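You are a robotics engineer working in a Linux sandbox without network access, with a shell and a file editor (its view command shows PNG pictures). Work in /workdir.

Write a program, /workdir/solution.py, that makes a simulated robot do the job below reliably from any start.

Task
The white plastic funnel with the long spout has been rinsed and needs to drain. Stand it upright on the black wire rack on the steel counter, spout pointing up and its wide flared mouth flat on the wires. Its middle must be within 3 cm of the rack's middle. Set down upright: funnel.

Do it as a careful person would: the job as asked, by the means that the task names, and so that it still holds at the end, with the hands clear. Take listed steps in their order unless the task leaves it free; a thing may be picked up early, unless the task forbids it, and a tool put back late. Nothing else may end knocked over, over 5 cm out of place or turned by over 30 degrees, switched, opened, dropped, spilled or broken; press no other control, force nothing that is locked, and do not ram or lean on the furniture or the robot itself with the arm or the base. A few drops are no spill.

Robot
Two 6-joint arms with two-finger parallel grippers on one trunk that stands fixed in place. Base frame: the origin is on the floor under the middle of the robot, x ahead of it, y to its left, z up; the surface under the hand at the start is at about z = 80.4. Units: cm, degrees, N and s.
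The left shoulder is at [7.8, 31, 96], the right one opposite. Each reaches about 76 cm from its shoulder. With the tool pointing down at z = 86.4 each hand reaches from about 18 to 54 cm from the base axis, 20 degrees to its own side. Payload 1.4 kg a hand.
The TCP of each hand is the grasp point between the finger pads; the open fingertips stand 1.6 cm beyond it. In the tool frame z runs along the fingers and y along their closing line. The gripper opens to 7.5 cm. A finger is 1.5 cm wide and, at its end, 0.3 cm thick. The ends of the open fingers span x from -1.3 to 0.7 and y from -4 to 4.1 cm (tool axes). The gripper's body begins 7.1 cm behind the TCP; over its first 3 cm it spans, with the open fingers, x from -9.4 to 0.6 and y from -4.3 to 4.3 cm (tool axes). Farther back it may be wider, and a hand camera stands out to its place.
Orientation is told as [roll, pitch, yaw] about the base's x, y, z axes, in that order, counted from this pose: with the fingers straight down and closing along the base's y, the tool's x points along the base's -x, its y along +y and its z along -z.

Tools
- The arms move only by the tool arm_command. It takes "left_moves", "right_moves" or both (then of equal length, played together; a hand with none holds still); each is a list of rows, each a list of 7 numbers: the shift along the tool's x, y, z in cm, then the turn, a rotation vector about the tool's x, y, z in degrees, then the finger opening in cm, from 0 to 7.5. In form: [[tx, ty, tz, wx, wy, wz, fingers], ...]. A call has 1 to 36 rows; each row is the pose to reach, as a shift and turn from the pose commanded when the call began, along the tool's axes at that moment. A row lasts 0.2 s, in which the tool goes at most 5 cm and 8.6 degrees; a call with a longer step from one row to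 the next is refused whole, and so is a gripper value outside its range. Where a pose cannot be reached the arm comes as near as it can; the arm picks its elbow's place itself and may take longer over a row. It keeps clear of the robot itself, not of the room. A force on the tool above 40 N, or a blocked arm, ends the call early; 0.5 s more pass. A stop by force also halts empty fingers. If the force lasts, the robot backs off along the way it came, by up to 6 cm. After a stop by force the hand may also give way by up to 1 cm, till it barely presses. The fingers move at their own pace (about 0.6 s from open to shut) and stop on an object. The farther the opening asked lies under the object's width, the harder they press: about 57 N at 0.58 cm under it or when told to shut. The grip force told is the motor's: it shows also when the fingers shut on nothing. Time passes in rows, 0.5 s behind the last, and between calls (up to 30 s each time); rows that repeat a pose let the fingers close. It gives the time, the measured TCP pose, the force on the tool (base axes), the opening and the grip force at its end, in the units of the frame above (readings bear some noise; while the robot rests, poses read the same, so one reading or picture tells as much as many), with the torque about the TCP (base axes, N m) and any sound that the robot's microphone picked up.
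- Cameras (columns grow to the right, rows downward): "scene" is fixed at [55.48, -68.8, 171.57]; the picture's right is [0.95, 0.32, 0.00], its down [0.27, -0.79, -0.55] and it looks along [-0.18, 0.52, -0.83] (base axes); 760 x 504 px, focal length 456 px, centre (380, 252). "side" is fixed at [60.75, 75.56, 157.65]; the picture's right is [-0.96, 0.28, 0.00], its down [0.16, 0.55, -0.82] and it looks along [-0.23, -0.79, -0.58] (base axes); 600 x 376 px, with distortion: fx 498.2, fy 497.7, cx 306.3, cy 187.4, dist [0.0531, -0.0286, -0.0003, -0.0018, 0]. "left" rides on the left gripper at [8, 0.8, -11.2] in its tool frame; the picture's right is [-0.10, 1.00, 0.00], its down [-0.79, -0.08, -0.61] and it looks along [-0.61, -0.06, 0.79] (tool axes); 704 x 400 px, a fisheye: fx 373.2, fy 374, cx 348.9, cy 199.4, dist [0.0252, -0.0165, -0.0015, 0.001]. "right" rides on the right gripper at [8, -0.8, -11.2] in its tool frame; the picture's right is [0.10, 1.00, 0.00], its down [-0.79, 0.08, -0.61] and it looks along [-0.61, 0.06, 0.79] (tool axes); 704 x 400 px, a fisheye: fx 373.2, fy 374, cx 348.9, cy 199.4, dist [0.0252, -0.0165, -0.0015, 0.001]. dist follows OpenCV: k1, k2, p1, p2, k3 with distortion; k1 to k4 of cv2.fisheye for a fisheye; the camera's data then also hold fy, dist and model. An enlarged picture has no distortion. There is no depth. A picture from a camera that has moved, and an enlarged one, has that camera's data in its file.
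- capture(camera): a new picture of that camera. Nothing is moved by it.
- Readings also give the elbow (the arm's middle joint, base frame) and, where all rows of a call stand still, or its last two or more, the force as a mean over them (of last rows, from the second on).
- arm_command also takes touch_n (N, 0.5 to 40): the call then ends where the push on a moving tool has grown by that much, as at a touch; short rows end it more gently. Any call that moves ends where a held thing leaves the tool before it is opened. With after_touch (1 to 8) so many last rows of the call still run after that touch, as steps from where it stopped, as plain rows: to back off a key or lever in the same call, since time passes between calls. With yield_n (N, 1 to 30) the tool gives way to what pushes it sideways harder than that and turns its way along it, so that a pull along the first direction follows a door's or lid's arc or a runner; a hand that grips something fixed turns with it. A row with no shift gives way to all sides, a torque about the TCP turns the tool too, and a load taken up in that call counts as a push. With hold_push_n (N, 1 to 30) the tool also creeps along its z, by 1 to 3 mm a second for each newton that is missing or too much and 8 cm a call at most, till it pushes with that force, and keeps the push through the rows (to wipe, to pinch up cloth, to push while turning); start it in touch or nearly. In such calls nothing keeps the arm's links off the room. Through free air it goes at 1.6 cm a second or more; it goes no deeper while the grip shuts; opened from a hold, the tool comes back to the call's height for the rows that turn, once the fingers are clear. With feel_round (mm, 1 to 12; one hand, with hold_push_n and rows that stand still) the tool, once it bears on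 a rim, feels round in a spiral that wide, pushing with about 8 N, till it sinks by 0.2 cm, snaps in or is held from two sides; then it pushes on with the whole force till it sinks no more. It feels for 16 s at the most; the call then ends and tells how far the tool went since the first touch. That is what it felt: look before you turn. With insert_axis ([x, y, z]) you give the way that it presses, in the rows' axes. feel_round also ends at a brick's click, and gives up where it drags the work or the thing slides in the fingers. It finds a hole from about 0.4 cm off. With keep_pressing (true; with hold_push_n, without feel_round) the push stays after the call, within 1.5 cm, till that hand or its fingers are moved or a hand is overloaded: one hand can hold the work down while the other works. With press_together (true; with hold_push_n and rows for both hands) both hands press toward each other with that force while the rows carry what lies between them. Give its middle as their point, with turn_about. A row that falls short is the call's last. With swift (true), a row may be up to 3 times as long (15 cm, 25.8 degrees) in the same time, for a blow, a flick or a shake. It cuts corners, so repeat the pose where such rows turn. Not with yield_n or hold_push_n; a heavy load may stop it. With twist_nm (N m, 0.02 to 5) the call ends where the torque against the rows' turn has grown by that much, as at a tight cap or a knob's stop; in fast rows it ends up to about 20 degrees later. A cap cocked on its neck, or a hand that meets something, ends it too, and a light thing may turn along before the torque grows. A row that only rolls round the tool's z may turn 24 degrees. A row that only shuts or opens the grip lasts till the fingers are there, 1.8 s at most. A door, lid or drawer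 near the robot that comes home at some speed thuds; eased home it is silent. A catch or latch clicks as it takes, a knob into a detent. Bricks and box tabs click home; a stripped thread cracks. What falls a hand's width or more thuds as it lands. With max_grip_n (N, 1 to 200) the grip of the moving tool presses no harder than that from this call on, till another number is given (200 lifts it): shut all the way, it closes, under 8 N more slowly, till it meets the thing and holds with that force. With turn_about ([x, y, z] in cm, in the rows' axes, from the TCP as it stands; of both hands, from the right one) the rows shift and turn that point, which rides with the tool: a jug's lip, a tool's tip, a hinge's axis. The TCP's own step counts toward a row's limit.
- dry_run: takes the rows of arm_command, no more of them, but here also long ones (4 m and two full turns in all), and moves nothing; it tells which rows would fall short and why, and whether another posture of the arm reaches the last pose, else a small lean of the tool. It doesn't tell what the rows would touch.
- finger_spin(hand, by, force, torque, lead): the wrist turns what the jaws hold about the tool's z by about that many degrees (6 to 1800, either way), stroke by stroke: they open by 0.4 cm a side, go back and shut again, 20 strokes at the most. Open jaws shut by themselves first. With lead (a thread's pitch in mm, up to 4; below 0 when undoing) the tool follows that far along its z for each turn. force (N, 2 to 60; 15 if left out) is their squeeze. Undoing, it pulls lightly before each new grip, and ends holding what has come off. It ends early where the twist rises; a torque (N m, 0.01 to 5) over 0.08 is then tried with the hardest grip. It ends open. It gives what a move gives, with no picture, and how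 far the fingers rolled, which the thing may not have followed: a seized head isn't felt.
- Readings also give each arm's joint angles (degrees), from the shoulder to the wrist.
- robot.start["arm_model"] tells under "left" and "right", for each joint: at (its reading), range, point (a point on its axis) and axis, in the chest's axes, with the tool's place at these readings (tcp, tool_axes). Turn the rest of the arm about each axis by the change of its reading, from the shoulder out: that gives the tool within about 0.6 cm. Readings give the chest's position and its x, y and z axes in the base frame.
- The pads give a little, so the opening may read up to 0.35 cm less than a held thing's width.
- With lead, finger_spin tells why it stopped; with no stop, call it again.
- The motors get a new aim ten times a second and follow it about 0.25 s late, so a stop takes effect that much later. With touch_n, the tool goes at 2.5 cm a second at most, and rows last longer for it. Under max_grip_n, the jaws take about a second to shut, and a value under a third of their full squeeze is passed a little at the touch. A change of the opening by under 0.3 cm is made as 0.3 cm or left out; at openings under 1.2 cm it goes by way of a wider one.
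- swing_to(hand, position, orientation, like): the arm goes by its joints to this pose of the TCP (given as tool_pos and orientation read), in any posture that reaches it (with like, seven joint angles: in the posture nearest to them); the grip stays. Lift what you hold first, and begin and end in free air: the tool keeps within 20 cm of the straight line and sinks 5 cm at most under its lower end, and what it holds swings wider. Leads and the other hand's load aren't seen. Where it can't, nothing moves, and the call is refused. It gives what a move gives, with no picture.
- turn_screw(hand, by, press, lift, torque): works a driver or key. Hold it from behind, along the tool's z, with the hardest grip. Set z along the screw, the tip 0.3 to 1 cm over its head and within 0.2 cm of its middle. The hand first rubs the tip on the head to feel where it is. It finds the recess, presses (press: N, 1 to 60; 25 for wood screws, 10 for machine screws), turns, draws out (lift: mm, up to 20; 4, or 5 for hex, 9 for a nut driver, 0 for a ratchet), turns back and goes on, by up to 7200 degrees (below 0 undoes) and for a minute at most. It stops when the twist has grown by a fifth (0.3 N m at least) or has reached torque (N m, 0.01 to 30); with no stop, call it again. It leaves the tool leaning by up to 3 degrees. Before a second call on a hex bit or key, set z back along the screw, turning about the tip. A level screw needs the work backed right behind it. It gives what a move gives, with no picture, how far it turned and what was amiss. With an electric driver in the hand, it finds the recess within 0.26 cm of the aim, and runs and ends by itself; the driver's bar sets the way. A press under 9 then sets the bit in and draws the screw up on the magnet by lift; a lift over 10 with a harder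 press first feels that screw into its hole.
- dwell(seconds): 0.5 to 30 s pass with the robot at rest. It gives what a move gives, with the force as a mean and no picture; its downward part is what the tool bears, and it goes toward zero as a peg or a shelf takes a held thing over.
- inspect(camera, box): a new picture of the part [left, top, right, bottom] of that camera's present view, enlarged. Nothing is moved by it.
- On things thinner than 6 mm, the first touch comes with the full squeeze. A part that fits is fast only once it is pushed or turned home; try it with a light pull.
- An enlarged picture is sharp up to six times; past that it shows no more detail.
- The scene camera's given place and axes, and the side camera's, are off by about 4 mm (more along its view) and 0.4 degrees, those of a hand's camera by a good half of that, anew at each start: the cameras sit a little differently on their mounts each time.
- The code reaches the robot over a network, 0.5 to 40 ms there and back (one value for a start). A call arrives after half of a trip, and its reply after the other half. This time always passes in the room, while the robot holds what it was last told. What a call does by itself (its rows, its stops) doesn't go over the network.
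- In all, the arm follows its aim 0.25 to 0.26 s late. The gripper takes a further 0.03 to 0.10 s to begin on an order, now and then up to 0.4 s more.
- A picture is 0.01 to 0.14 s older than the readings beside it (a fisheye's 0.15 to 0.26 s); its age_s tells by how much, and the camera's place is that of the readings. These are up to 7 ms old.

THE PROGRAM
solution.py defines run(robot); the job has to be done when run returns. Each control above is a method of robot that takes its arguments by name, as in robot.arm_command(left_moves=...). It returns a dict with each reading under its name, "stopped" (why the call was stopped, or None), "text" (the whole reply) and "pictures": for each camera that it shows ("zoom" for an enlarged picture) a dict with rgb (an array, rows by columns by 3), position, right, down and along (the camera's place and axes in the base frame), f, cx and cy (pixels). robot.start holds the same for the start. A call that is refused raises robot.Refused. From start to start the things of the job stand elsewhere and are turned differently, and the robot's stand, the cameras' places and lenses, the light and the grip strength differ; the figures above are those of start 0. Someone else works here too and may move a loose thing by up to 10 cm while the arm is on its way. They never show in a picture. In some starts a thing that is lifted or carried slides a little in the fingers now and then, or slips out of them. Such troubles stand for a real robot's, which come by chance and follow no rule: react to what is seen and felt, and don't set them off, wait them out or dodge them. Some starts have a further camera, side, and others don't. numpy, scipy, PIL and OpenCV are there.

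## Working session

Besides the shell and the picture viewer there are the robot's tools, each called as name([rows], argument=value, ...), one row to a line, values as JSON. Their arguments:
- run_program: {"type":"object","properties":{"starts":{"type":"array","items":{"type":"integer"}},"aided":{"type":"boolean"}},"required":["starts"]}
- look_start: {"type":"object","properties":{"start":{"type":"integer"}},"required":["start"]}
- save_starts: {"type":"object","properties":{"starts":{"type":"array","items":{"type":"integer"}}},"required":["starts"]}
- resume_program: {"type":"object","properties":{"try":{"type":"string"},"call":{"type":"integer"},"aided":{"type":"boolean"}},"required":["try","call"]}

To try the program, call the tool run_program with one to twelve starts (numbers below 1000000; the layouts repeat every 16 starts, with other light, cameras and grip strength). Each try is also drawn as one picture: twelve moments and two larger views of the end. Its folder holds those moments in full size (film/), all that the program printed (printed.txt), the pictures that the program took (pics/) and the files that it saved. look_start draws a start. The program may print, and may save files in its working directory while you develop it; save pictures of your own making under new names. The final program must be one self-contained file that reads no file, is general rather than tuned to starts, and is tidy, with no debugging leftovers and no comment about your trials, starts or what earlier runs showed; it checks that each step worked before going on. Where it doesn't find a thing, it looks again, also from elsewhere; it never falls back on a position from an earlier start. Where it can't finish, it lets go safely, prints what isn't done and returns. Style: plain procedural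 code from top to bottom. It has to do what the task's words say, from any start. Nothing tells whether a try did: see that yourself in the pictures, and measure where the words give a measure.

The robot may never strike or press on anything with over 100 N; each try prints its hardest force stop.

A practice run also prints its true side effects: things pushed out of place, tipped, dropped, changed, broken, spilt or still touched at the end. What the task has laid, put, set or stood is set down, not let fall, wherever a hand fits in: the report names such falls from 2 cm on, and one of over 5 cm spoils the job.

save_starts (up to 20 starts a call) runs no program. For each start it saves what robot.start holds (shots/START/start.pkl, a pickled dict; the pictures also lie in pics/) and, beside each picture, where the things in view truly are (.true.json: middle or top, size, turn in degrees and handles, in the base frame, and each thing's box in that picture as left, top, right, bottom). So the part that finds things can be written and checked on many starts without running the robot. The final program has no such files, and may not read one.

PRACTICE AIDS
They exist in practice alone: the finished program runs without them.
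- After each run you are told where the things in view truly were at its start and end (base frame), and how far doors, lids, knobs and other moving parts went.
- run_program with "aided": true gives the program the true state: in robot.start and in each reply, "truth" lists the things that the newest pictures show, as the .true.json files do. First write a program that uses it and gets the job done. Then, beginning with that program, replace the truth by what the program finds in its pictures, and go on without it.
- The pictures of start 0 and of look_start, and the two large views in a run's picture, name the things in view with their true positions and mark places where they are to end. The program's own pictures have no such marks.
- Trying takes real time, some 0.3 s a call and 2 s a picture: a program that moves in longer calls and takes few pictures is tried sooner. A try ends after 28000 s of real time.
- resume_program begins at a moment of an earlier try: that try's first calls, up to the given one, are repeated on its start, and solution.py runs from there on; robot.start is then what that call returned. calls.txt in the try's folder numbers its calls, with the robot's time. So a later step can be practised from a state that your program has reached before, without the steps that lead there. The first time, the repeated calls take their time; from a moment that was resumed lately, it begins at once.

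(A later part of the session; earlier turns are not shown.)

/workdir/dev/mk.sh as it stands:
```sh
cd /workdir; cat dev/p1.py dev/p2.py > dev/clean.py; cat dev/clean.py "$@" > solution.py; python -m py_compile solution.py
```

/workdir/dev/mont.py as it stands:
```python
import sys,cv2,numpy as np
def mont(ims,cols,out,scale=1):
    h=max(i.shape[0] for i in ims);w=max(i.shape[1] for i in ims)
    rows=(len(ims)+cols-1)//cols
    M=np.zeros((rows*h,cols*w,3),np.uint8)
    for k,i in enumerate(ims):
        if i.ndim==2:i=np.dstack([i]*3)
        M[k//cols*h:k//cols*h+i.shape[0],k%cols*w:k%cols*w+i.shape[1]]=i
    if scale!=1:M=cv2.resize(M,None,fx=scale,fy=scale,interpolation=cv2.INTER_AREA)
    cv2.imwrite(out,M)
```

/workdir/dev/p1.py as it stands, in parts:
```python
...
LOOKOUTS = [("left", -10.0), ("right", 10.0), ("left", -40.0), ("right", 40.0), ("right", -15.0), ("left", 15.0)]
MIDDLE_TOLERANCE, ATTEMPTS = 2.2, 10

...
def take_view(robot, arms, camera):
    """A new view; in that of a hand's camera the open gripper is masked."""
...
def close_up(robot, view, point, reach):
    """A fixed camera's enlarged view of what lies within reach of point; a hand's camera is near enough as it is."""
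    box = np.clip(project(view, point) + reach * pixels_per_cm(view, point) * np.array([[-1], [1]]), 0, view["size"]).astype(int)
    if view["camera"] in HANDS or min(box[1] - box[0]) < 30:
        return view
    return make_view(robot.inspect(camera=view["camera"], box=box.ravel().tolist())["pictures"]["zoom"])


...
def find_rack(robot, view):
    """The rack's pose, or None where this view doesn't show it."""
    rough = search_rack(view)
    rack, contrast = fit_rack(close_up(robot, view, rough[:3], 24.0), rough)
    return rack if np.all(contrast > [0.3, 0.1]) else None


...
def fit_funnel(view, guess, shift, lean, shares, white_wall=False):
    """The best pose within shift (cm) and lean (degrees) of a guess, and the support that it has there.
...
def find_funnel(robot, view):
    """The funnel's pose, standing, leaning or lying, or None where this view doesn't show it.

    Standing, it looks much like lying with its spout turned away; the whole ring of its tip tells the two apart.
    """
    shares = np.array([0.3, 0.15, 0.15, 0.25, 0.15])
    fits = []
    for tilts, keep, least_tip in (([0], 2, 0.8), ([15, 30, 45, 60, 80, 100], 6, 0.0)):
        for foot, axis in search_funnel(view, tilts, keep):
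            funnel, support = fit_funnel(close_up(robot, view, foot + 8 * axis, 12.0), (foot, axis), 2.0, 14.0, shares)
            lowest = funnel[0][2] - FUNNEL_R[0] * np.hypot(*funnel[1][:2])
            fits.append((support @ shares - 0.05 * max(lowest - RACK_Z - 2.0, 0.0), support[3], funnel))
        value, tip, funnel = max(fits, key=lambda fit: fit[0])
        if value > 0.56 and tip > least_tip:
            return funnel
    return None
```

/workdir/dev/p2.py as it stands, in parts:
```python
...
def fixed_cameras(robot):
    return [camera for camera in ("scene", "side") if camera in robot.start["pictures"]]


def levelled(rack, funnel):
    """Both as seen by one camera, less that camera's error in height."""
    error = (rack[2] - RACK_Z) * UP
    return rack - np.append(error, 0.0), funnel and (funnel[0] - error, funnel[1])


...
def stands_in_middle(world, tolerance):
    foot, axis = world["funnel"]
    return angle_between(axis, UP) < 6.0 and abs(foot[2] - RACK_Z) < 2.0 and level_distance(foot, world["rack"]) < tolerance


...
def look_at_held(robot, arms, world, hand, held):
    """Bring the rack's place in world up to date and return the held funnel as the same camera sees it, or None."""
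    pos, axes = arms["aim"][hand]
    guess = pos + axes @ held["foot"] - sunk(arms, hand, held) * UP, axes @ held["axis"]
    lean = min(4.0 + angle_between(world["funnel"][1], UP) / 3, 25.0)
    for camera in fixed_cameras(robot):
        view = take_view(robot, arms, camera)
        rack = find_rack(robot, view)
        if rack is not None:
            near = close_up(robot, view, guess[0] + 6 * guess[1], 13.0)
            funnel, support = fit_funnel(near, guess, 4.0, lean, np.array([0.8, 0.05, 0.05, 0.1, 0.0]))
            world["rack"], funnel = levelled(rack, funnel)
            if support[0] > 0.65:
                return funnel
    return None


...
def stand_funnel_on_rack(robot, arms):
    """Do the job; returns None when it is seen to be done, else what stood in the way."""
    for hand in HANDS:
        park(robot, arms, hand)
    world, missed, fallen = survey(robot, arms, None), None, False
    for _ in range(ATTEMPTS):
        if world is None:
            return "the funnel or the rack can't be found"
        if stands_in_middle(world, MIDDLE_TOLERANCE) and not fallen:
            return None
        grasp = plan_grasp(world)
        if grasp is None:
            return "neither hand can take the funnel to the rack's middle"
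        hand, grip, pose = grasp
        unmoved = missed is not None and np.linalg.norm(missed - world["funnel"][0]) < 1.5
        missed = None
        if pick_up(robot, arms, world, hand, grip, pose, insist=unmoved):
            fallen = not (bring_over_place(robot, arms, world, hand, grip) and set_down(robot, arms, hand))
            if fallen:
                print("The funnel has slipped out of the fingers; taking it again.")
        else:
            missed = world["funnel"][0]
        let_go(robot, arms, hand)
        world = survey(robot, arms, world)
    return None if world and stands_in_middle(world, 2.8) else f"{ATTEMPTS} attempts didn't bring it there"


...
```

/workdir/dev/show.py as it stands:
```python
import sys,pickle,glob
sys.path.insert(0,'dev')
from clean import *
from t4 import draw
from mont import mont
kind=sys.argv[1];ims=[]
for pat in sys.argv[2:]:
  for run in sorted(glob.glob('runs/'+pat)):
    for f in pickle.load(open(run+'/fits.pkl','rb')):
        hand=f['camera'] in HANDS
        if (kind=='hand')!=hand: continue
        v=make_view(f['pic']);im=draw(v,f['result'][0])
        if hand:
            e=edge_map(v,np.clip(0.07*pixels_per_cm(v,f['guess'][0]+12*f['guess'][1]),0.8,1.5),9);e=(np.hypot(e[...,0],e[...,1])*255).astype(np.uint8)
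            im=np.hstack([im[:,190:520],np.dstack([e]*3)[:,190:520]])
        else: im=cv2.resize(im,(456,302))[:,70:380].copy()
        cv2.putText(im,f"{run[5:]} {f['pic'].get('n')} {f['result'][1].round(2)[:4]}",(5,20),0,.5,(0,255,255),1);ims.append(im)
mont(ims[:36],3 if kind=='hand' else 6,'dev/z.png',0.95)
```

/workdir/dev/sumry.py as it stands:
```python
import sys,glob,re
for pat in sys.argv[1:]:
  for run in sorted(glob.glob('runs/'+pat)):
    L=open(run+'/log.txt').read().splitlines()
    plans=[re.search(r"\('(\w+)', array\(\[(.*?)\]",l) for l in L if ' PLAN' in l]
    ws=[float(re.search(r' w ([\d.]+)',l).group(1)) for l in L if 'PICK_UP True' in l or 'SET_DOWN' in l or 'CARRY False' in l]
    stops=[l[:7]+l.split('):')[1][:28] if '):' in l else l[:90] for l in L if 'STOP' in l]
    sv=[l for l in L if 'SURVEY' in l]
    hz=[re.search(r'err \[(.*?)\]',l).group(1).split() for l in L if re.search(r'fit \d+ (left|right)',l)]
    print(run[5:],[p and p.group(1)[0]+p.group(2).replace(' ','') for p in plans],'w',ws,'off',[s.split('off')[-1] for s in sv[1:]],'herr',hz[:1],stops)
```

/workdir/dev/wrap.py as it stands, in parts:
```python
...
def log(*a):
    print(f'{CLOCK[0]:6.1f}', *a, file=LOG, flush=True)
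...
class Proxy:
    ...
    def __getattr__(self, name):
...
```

run_program(starts=[6,41,47,100,101,102,103,104,105,106,107,108], aided=true)

```text
start 6: the program ran to its end; ended at 115 s after 74 calls; force stops 0; side effects: none; picture: runs/017_start6/film.png
truly, at the start (base frame, cm): stuffing funnel middle [67.0, 13.0, 90.0], turned -90.0 degrees; cooling rack middle [60.4, -30.8, 81.3], turned 85.0 degrees; steel mixing bowl middle [67.0, 13.0, 84.9], turned -90.0 degrees
truly, at the end (base frame, cm): stuffing funnel middle [61.1, -30.6, 90.7], turned -109.0 degrees; cooling rack middle [60.4, -30.8, 81.3], turned 85.0 degrees
The spout isn't seen where it was; looking again.
Done: the funnel stands on its mouth in the middle of the rack.

start 41: the program ran to its end; ended at 58 s after 38 calls; force stops 0; side effects: none; picture: runs/017_start41/film.png
truly, at the start (base frame, cm): stuffing funnel middle [52.0, 28.0, 90.0], turned -90.0 degrees; cooling rack middle [56.1, -10.1, 81.3], turned 150.0 degrees; steel mixing bowl middle [52.0, 28.0, 84.9], turned -90.0 degrees
truly, at the end (base frame, cm): stuffing funnel middle [56.1, -11.0, 90.7], turned -127.0 degrees; cooling rack middle [56.1, -10.1, 81.3], turned 150.0 degrees; plastic sheet middle [43.5, -57.5, 79.4], its own corners [[30.1, -41.0, 74.5], [32.9, -70.9, 71.5], [63.1, -73.3, 82.0], [65.9, -43.4, 81.1]], 64% lying open
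Done: the funnel stands on its mouth in the middle of the rack.

start 47: the program ran to its end; ended at 97 s after 62 calls; force stops 0; side effects: none; picture: runs/017_start47/film.png
truly, at the start (base frame, cm): stuffing funnel middle [62.0, 28.0, 90.0], turned -90.0 degrees; cooling rack middle [70.1, -13.5, 81.3], turned 165.0 degrees
truly, at the end (base frame, cm): stuffing funnel middle [70.6, -13.2, 90.7], turned -143.0 degrees; cooling rack middle [70.1, -13.5, 81.3], turned 165.0 degrees
Done: the funnel stands on its mouth in the middle of the rack.

start 100: the program ran to its end; ended at 60 s after 38 calls; force stops 0; side effects: none; picture: runs/017_start100/film.png
truly, at the start (base frame, cm): stuffing funnel middle [52.0, 13.0, 90.0], turned -90.0 degrees; cooling rack middle [59.6, -26.0, 81.3], turned -105.0 degrees; steel mixing bowl middle [52.0, 13.0, 84.9], turned -90.0 degrees
truly, at the end (base frame, cm): stuffing funnel middle [60.0, -25.8, 90.7], turned -119.0 degrees; cooling rack middle [59.6, -26.0, 81.3], turned -105.0 degrees
Done: the funnel stands on its mouth in the middle of the rack.

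start 101: the program ran to its end; ended at 63 s after 38 calls; force stops 0; side effects: none; picture: runs/017_start101/film.png
truly, at the start (base frame, cm): stuffing funnel middle [57.0, 23.0, 90.0], turned -90.0 degrees; cooling rack middle [62.0, -19.8, 81.3], turned 19.0 degrees; steel mixing bowl middle [57.0, 23.0, 84.9], turned -90.0 degrees
truly, at the end (base frame, cm): stuffing funnel middle [62.3, -20.0, 90.7], turned -126.0 degrees; cooling rack middle [62.0, -19.8, 81.3], turned 19.0 degrees
Done: the funnel stands on its mouth in the middle of the rack.

start 102: the program ran to its end; ended at 96 s after 62 calls; force stops 0; side effects: none; picture: runs/017_start102/film.png
truly, at the start (base frame, cm): stuffing funnel middle [67.0, 13.0, 90.0], turned -90.0 degrees; cooling rack middle [60.4, -30.8, 81.3], turned 85.0 degrees; steel mixing bowl middle [67.0, 13.0, 84.9], turned -90.0 degrees
truly, at the end (base frame, cm): stuffing funnel middle [60.9, -30.9, 90.7], turned -131.0 degrees; cooling rack middle [60.4, -30.8, 81.3], turned 85.0 degrees
Done: the funnel stands on its mouth in the middle of the rack.

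start 103: the program ran to its end; ended at 59 s after 38 calls; force stops 0; side effects: none; picture: runs/017_start103/film.png
truly, at the start (base frame, cm): stuffing funnel middle [47.0, 23.0, 90.0], turned -90.0 degrees; cooling rack middle [58.1, -18.3, 81.3], turned 137.0 degrees; steel mixing bowl middle [47.0, 23.0, 84.9], turned -90.0 degrees
truly, at the end (base frame, cm): stuffing funnel middle [58.4, -17.9, 90.7], turned -130.0 degrees; cooling rack middle [58.1, -18.3, 81.3], turned 137.0 degrees; plastic sheet middle [38.5, -62.5, 79.4], its own corners [[25.4, -45.9, 74.5], [27.5, -76.1, 71.3], [58.0, -78.3, 82.1], [60.8, -48.3, 81.0]], 63% lying open
Done: the funnel stands on its mouth in the middle of the rack.

start 104: the program ran to its end; ended at 90 s after 46 calls; force stops 0; side effects: none; picture: runs/017_start104/film.png
truly, at the start (base frame, cm): stuffing funnel middle [47.0, 13.0, 90.0], turned -90.0 degrees; cooling rack middle [40.1, -19.2, 81.3], turned 97.0 degrees; steel mixing bowl middle [47.0, 13.0, 84.9], turned -90.0 degrees
truly, at the end (base frame, cm): stuffing funnel middle [41.6, -17.4, 90.7], turned -121.0 degrees; cooling rack middle [40.1, -19.2, 81.3], turned 97.0 degrees; plastic sheet middle [38.6, -72.5, 79.3], its own corners [[25.2, -56.2, 74.4], [27.5, -86.0, 71.0], [58.0, -88.3, 82.0], [60.8, -58.4, 81.1]], 63% lying open; bench scraper middle [46.3, -62.8, 81.6], turned 175.0 degrees
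Done: the funnel stands on its mouth in the middle of the rack.

start 105: the program ran to its end; ended at 56 s after 37 calls; force stops 0; side effects: none; picture: runs/017_start105/film.png
truly, at the start (base frame, cm): stuffing funnel middle [52.0, 28.0, 90.0], turned -90.0 degrees; cooling rack middle [56.1, -10.1, 81.3], turned 150.0 degrees; steel mixing bowl middle [52.0, 28.0, 84.9], turned -90.0 degrees
truly, at the end (base frame, cm): stuffing funnel middle [56.2, -10.8, 90.7], turned -128.0 degrees; cooling rack middle [56.1, -10.1, 81.3], turned 150.0 degrees; plastic sheet middle [43.5, -57.5, 79.4], its own corners [[30.1, -41.0, 74.5], [32.9, -70.9, 71.5], [63.1, -73.3, 82.0], [65.9, -43.4, 81.1]], 64% lying open
Done: the funnel stands on its mouth in the middle of the rack.

start 106: the program ran to its end; ended at 58 s after 37 calls; force stops 0; side effects: none; picture: runs/017_start106/film.png
truly, at the start (base frame, cm): stuffing funnel middle [57.0, 28.0, 90.0], turned -90.0 degrees; cooling rack middle [62.0, -12.1, 81.3], turned -52.0 degrees; bench scraper middle [53.5, -47.8, 81.6], turned 176.0 degrees; plastic sheet middle [48.5, -57.5, 79.4], its own corners [[34.9, -41.0, 74.5], [37.7, -71.0, 71.5], [68.1, -73.3, 82.0], [70.9, -43.4, 81.1]], 64% lying open; steel mixing bowl middle [57.0, 28.0, 84.9], turned -90.0 degrees
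truly, at the end (base frame, cm): stuffing funnel middle [62.5, -12.3, 90.7], turned -124.0 degrees; cooling rack middle [62.0, -12.1, 81.3], turned -52.0 degrees
Done: the funnel stands on its mouth in the middle of the rack.

start 107: the program ran to its end; ended at 57 s after 37 calls; force stops 0; side effects: none; picture: runs/017_start107/film.png
truly, at the start (base frame, cm): stuffing funnel middle [62.0, 13.0, 90.0], turned -90.0 degrees; cooling rack middle [62.2, -25.8, 81.3], turned 98.0 degrees
truly, at the end (base frame, cm): stuffing funnel middle [62.8, -25.7, 90.7], turned -124.0 degrees; cooling rack middle [62.2, -25.8, 81.3], turned 98.0 degrees
Done: the funnel stands on its mouth in the middle of the rack.

start 108: the program ran to its end; ended at 61 s after 37 calls; force stops 0; side effects: none; picture: runs/017_start108/film.png
truly, at the start (base frame, cm): stuffing funnel middle [57.0, 18.0, 90.0], turned -90.0 degrees; cooling rack middle [50.7, -25.5, 81.3], turned 96.0 degrees; steel mixing bowl middle [57.0, 18.0, 84.9], turned -90.0 degrees
truly, at the end (base frame, cm): stuffing funnel middle [51.1, -25.1, 90.7], turned -128.0 degrees; cooling rack middle [50.7, -25.5, 81.3], turned 96.0 degrees
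Done: the funnel stands on its mouth in the middle of the rack.
```

```bash
cd /workdir; python dev/sumry.py '017*'; cut -c1-230 runs/017_start104/log.txt
```

```text
017_start100 ['r10.5,22.'] w [3.6, 3.6] off [' 0.67 true 0.45 true bowl [([51.9, 12.9, 84.9], None, -90.0, 0)]'] herr [['-0.52', '0.22', '1.68']] []
017_start101 ['r12.,10.'] w [3.53, 3.38] off [' 0.23 true 0.36 true bowl [([57.0, 23.0, 84.9], None, -90.0, 0)]'] herr [['-2.28', '-0.04', '3.76']] []
017_start102 ['l10.5,16.', 'r10.5,22.'] w [3.68, 3.68, 3.68, 3.68] off [' 9.77 true 9.76 true bowl [([66.8, 13.0, 84.9], None, -90.0, 0)]', ' 0.67 true 0.51 true bowl [([66.8, 13.0, 84.9], None, -90.0, 0)]'] herr [['0.19', '0.07', '-0.78']] []
017_start103 ['r10.5,22.'] w [3.53, 3.5] off [' 0.32 true 0.50 true bowl [([47.1, 22.8, 84.9], None, -90.0, 0)]'] herr [['-0.1', '-0.07', '1.54']] []
017_start104 ['l10.5,30.'] w [3.58, 3.58] off [' 1.75 true 2.34 true bowl [([47.0, 13.0, 84.9], None, -90.0, 0)]'] herr [['-0.', '-0.56', '1.96']] []
017_start105 ['l10.5,22.'] w [3.63, 3.63] off [' 0.46 true 0.71 true bowl [([51.9, 28.0, 84.9], None, -90.0, 0)]'] herr [['-0.15', '0.12', '-1.44']] []
017_start106 ['l10.5,16.'] w [3.63, 3.63] off [' 0.80 true 0.54 true bowl [([56.9, 28.0, 84.9], None, -90.0, 0)]'] herr [['-0.02', '-0.1', '-0.55']] []
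017_start107 ['r10.5,16.'] w [3.51, 3.54] off [' 0.65 true 0.61 true bowl [([61.9, 12.9, 84.9], None, -90.0, 0)]'] herr [['0.22', '0.8', '2.12']] []
017_start108 ['l10.5,16.'] w [3.73, 3.7] off [' 0.50 true 0.57 true bowl [([56.9, 18.0, 84.9], None, -90.0, 0)]'] herr [['-0.47', '-0.33', '1.97']] []
017_start41 ['l10.5,22.'] w [3.72, 3.72] off [' 0.92 true 0.90 true bowl [([51.9, 28.0, 84.9], None, -90.0, 0)]'] herr [['-1.12', '0.37', '-1.82']] []
017_start47 ['l10.5,22.', 'r10.5,16.'] w [3.7, 3.63, 3.65, 3.59] off [' 12.15 true 12.59 true bowl [([61.9, 28.0, 84.9], None, -90.0, 0)]', ' 0.88 true 0.58 true bowl [([61.9, 28.0, 84.9], None, -90.0, 0)]'] herr [['-0.63', '-0.11', '0.56']] []
017_start6 ['l10.5,16.', 'r10.5,22.', 'r10.5,22.'] w [3.71, 3.69, 3.52, 3.52] off [' 9.56 true 9.71 true bowl [([66.8, 13.0, 84.9], None, -90.0, 0)]', ' 3.85 true 3.56 true bowl [([66.8, 13.0, 84.9], None, -90.0, 0)]', ' 1.12 true 0.73 true bowl [([66.8, 13.0, 84.9], None, -90.0, 0)]'] herr [['-0.19', '0.07', '-0.65']] []
  10.1    rack 6 err [ 0.34 -0.65 -0.52] [0.73 0.79]
  10.1    fit 7 zoom moved [-0.45 -1.62 -1.1 ] lean 1 err [-0.43 -2.06 -1.1 ] tilt 1/0 [0.5  0.81 0.54 0.87 0.54] 0.65
  10.1    fit 8 zoom moved [-0.46 -0.24  0.43] lean 13 err [-0.3   7.51  0.52] tilt 13/0 [0.18 0.41 0.81 0.21 0.21] 0.32
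  10.1 SURVEY foot [46.89 11.75 81.5 ] axis [-0.01 -0.02  1.  ] rack [ 40.44 -19.85  82.2   97.26] bowl [47.39 12.75] off 32.26 true 32.93 true bowl [([47.0, 13.0, 84.9], None, -90.0, 0)]
  10.1 PLAN ('left', array([10.5, 30. ]), array([-25.,  33.,   8.,  30.,   1.,   0.]))
  17.3    fit 11 left moved [0.02 0.74 1.96] lean 2 err [-0.   -0.56  1.96] tilt 3/0 [0.43 0.82 1.   0.84 0.82] 0.82
  20.2    fit 13 left moved [ 0.11  0.05 -0.13] lean 3 err [ 0.02 -0.38  1.83] tilt 4/0 [0.43 0.97 1.   0.99 0.97] 0.93
  26.0 PICK_UP True at [47.58 12.31 93.94] lag [-0.16  0.04  0.03] w 3.58 true [47.  13.1 90. ] 1
  26.0    place (array([ 40.44, -19.85,  82.2 ]), 'off 0.0')
  29.4       carry True [ 47.63  12.31 104.64] w 3.58 [ 46.9  13.1 100.7] 2
  30.4       carry True [ 47.72  12.27 106.09] w 3.58 [ 47.   13.1 102.1] 2
  32.7       carry True [ 48.05   1.59 107.  ] w 3.58 [ 47.6   2.9 102.9] 0
  35.6       carry True [45.75 -9.27 98.66] w 3.58 [45.6 -7.5 94.5] 1
  37.9       carry True [ 41.5  -19.4   98.42] w 3.58 [ 41.6 -17.4  94. ] 1
  37.9 CARRY True at [ 41.5  -19.4   98.42] lag [-0.09  0.32  0.16] w 3.58 true [ 41.6 -17.4  94. ] 1
  37.9    rack 22 err [ 0.36 -0.61 -0.49] [0.68 0.66]
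  37.9    fit 23 zoom moved [ 1.25  0.96 -1.03] lean 1 err [ 0.04 -1.44 -0.54] tilt 1/1 [ 0.61  0.03  0.13 -0.03 -0.03] 0.50
  37.9    rack 25 err [-0.23  0.24 -1.01] [0.59 0.55]
  37.9    fit 26 zoom moved [2.52 1.05 3.44] lean 4 err [ 1.23 -1.21  3.95] tilt 4/1 [ 0.22  0.96  0.08 -0.35 -0.35] 0.20
  37.9    place (array([ 39.87, -18.96,  82.2 ]), 'off 0.0')
  43.0       step -0.7 z 95.23 lag -0.17 foot 82.3 tilt 1
  43.9       step -0.7 z 95.22 lag 0.52 foot 82.3 tilt 1
  44.8       step -0.7 z 95.20 lag 1.20 foot 82.3 tilt 1
  45.7       step -0.7 z 95.18 lag 1.88 foot 82.3 tilt 1
  46.6       step 0.7 z 95.22 lag 1.22 foot 82.3 tilt 1
  46.6 SET_DOWN True at [ 41.4  -19.32  95.22] lag [ 0.38 -0.49  1.22] w 3.58 true [ 41.6 -17.4  90.8] 1
  56.6 LET_GO None at [ 10.42  54.58 107.89] lag [0.16 0.39 0.04] w 7.49 true [ 41.6 -17.4  90.7] 0
  56.6    rack 38 err [ 0.38 -0.55 -0.46] [0.7  0.61]
  56.6    fit 39 zoom moved [0.14 0.69 0.17] lean 1 err [ 0.06 -1.37 -0.53] tilt 1/0 [0.71 0.84 0.78 0.79 0.78] 0.77
  56.6    fit 40 zoom moved [ 1.42  1.   -0.95] lean 15 err [-2.87 36.83 -1.53] tilt 15/0 [0.19 0.07 0.61 0.19 0.07] 0.22
  56.6    fit 41 zoom moved [ 0.02 -0.68 -0.81] lean 3 err [ 0.54 -0.16 -0.26] tilt 33/0 [0.48 0.79 0.8  0.79 0.79] 0.70
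  56.6    fit 42 zoom moved [-0.31 -0.81 -0.42] lean 8 err [-0.76 -4.21 -1.68] tilt 54/0 [0.31 0.66 0.74 0.97 0.66] 0.64
  56.6    fit 43 zoom moved [-0.46 -1.03  0.56] lean 10 err [0.83 0.72 0.23] tilt 35/0 [0.49 0.79 0.8  0.82 0.79] 0.71
  56.6    fit 44 zoom moved [-0.36 -0.75 -0.27] lean 6 err [  9.77 -37.56   0.16] tilt 28/0 [ 0.49  0.3  -0.1   0.7  -0.1 ] 0.34
  56.6    fit 45 zoom moved [-1.14  0.12 -0.72] lean 6 err [ -8.44 -53.61  -6.68] tilt 103/0 [0.2  0.   0.   0.65 0.  ] 0.22
  56.6    fit 46 zoom moved [ 0.86 -0.4   0.36] lean 6 err [11.32 31.84 -0.64] tilt 59/0 [0.32 0.72 0.13 0.34 0.13] 0.33
  56.6 SURVEY foot [ 41.73 -18.54  82.2 ] axis [-0.   -0.01  1.  ] rack [ 40.48 -19.75  82.2   97.29] bowl [47.39 12.75] off 1.75 true 2.34 true bowl [([47.0, 13.0, 84.9], None, -90.0, 0)]
```

View /workdir/runs/017_start104/film.png

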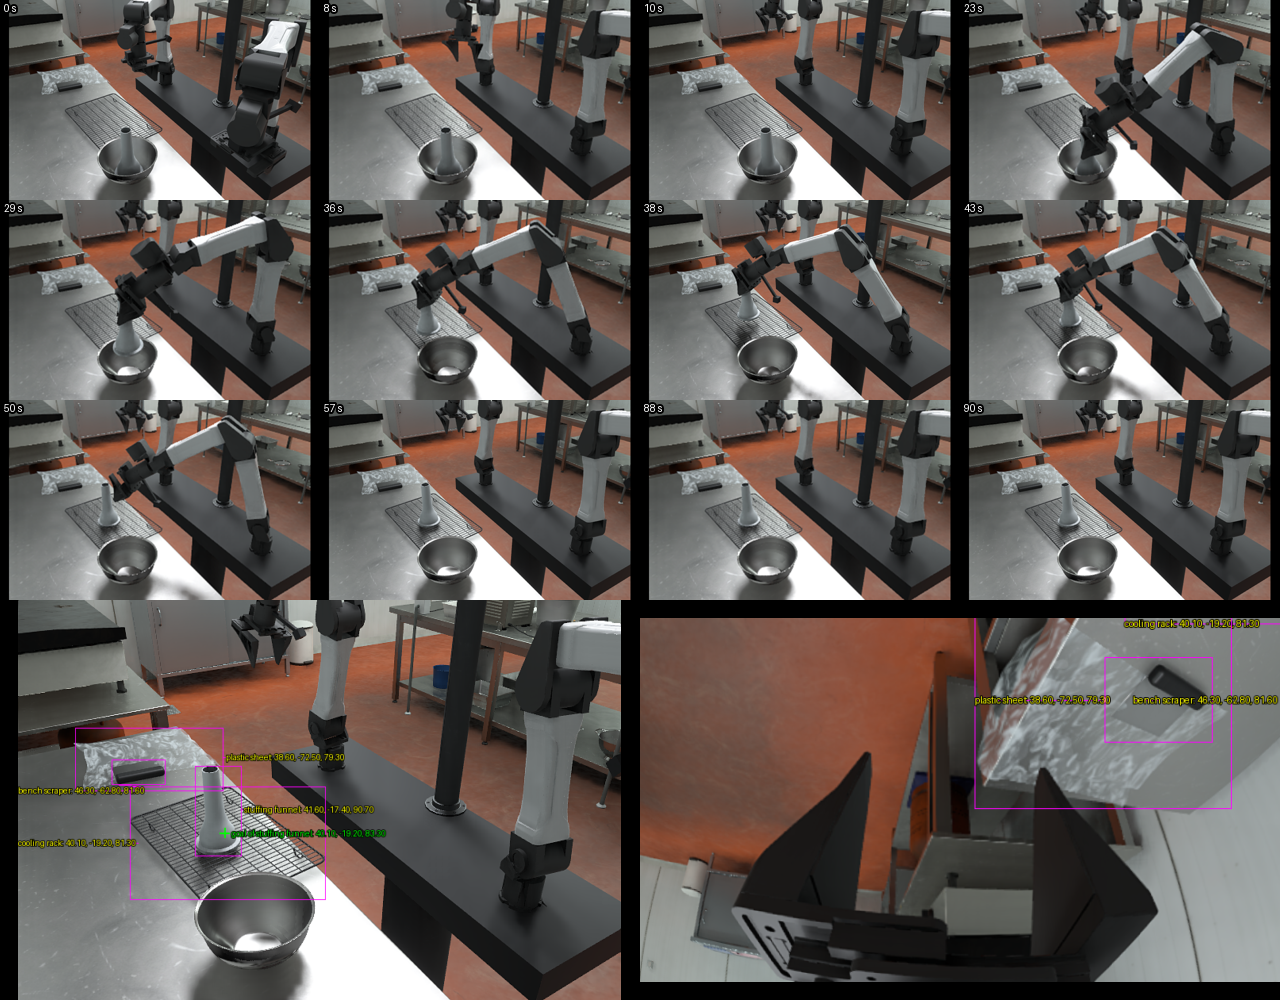

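```bash
cd /workdir; python dev/show.py zoom '017_start104'
```

```text
(no output)
```

View /workdir/dev/z.png

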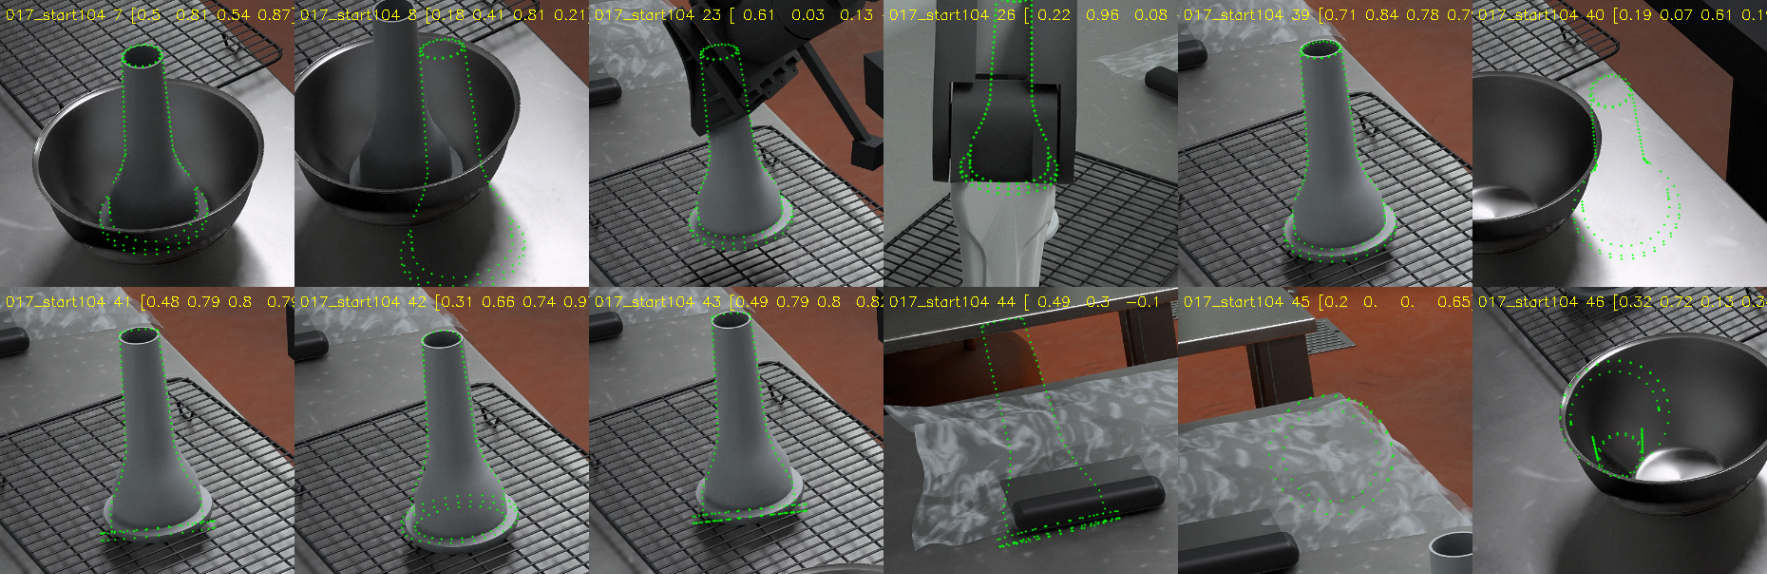

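```bash
cd /workdir; python - <<'E'
def rep(a,b):
    global s
    assert s.count(a)==1,(a,s.count(a))
    s=s.replace(a,b)
s=open('dev/p1.py').read()
rep('''    for tilts, keep, least_tip in (([0], 2, 0.8), ([15, 30, 45, 60, 80, 100], 6, 0.0)):''','''    for tilts, keep, least_tip, doubt in (([0], 2, 0.8, 0.0), ([15, 30, 45, 60, 80, 100], 6, 0.0, 0.03)):''')
rep('''support @ shares - 0.05 * max(lowest''','''support @ shares - doubt - 0.05 * max(lowest''')
rep('''MIDDLE_TOLERANCE, ATTEMPTS = 2.2, 10''','''NEAR_MIDDLE, ATTEMPTS = 1.6, 10''')
open('dev/p1.py','w').write(s)
s=open('dev/p2.py').read()
rep('''    for camera in fixed_cameras(robot):
        view = take_view(robot, arms, camera)
        rack = find_rack(robot, view)
        if rack is not None:
            near = close_up(robot, view, guess[0] + 6 * guess[1], 13.0)
            funnel, support = fit_funnel(near, guess, 4.0, lean, np.array([0.8, 0.05, 0.05, 0.1, 0.0]))
            world["rack"], funnel = levelled(rack, funnel)
            if support[0] > 0.65:
                return funnel
    return None
''','''    best, best_support = None, 0.55
    for camera in fixed_cameras(robot):
        view = take_view(robot, arms, camera)
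        rack = find_rack(robot, view)
        if rack is None:
            continue
        near = close_up(robot, view, guess[0] + 6 * guess[1], 13.0)
        funnel, support = fit_funnel(near, guess, 4.0, lean, np.array([0.8, 0.05, 0.05, 0.1, 0.0]))
        if best is None:
            world["rack"] = levelled(rack, None)[0]
        if support[0] > best_support:
            (world["rack"], best), best_support = levelled(rack, funnel), support[0]
        if best_support > 0.7:
            break
    return best
''')
rep('''    for _ in range(ATTEMPTS):''','''    for attempt in range(ATTEMPTS):''')
rep('''stands_in_middle(world, MIDDLE_TOLERANCE) and''','''stands_in_middle(world, min(NEAR_MIDDLE + 0.2 * attempt, 2.5)) and''')
s=s.replace('MIDDLE_TOLERANCE','NEAR_MIDDLE')
open('dev/p2.py','w').write(s)
E
cat > dev/exp6.py <<'E'


# practice only: loosen the fingers once during the first carry, to rehearse the recovery after a fall
class Loose(Proxy):
    def __init__(self, robot, hide=()):
        super().__init__(robot, hide)
        rnd = np.random.default_rng(int(robot.start['pictures']['scene']['rgb'].sum()) + SEED)
        self.at, self.rows = rnd.integers(*SPAN), 0
    def arm_command(self, **k):
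        key = [x for x in k if x.endswith('moves')][0]
        if len(k[key]) > 2 and k[key][0][6] == 0:
            for row in k[key]:
                if self.at <= self.rows < self.at + 4: row[6] = 4.4; log('   LOOSE', self.rows)
                self.rows += 1
        return Proxy.__getattr__(self, 'arm_command')(**k)
SEED, SPAN = 0, (10, 30)
def prelude(robot):
    return Loose(robot, hide=('side',))
E
sh dev/mk.sh dev/wrap.py dev/exp6.py; grep -n "arm_command" runs/017_start104/calls.txt | cut -c1-120 | head -20
```

```text
1:1 3.2 s arm_command
3:3 8.0 s arm_command
10:10 17.3 s arm_command
12:12 20.2 s arm_command
14:14 23.1 s arm_command
15:15 26.0 s arm_command
16:16 29.4 s arm_command
17:17 30.4 s arm_command
18:18 32.7 s arm_command
19:19 35.6 s arm_command
20:20 37.9 s arm_command
27:27 42.0 s arm_command
28:28 43.0 s arm_command
29:29 43.9 s arm_command
30:30 44.8 s arm_command
31:31 45.7 s arm_command
32:32 46.6 s arm_command
33:33 47.8 s arm_command
34:34 50.5 s arm_command
35:35 54.4 s arm_command
```

run_program(starts=[110,111], aided=true)

```text
start 110: the program ran to its end; ended at 253 s after 51 calls; force stops 0; side effects: stuffing funnel on the floor; stuffing funnel was dropped, not set down; picture: runs/018_start110/film.png
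truly, at the start (base frame, cm): stuffing funnel middle [62.0, 13.0, 90.0], turned -90.0 degrees; cooling rack middle [58.3, -31.2, 81.3], turned 128.0 degrees; steel mixing bowl middle [62.0, 13.0, 84.9], turned -90.0 degrees
truly, at the end (base frame, cm): stuffing funnel middle [34.2, -4.9, 8.5], turned 99.0 degrees; cooling rack middle [58.3, -31.2, 81.3], turned 128.0 degrees
The funnel has slipped out of the fingers; taking it again.
Not done: the funnel isn't seen standing in the middle of the rack, as the funnel or the rack can't be found.

start 111: the program ran to its end; ended at 173 s after 89 calls; force stops 0; side effects: none; picture: runs/018_start111/film.png
truly, at the start (base frame, cm): stuffing funnel middle [62.0, 28.0, 90.0], turned -90.0 degrees; cooling rack middle [70.1, -13.5, 81.3], turned 165.0 degrees
truly, at the end (base frame, cm): stuffing funnel middle [70.6, -12.8, 90.7], turned -141.0 degrees; cooling rack middle [70.1, -13.5, 81.3], turned 165.0 degrees
The funnel has slipped out of the fingers; taking it again.
Done: the funnel stands on its mouth in the middle of the rack.
```

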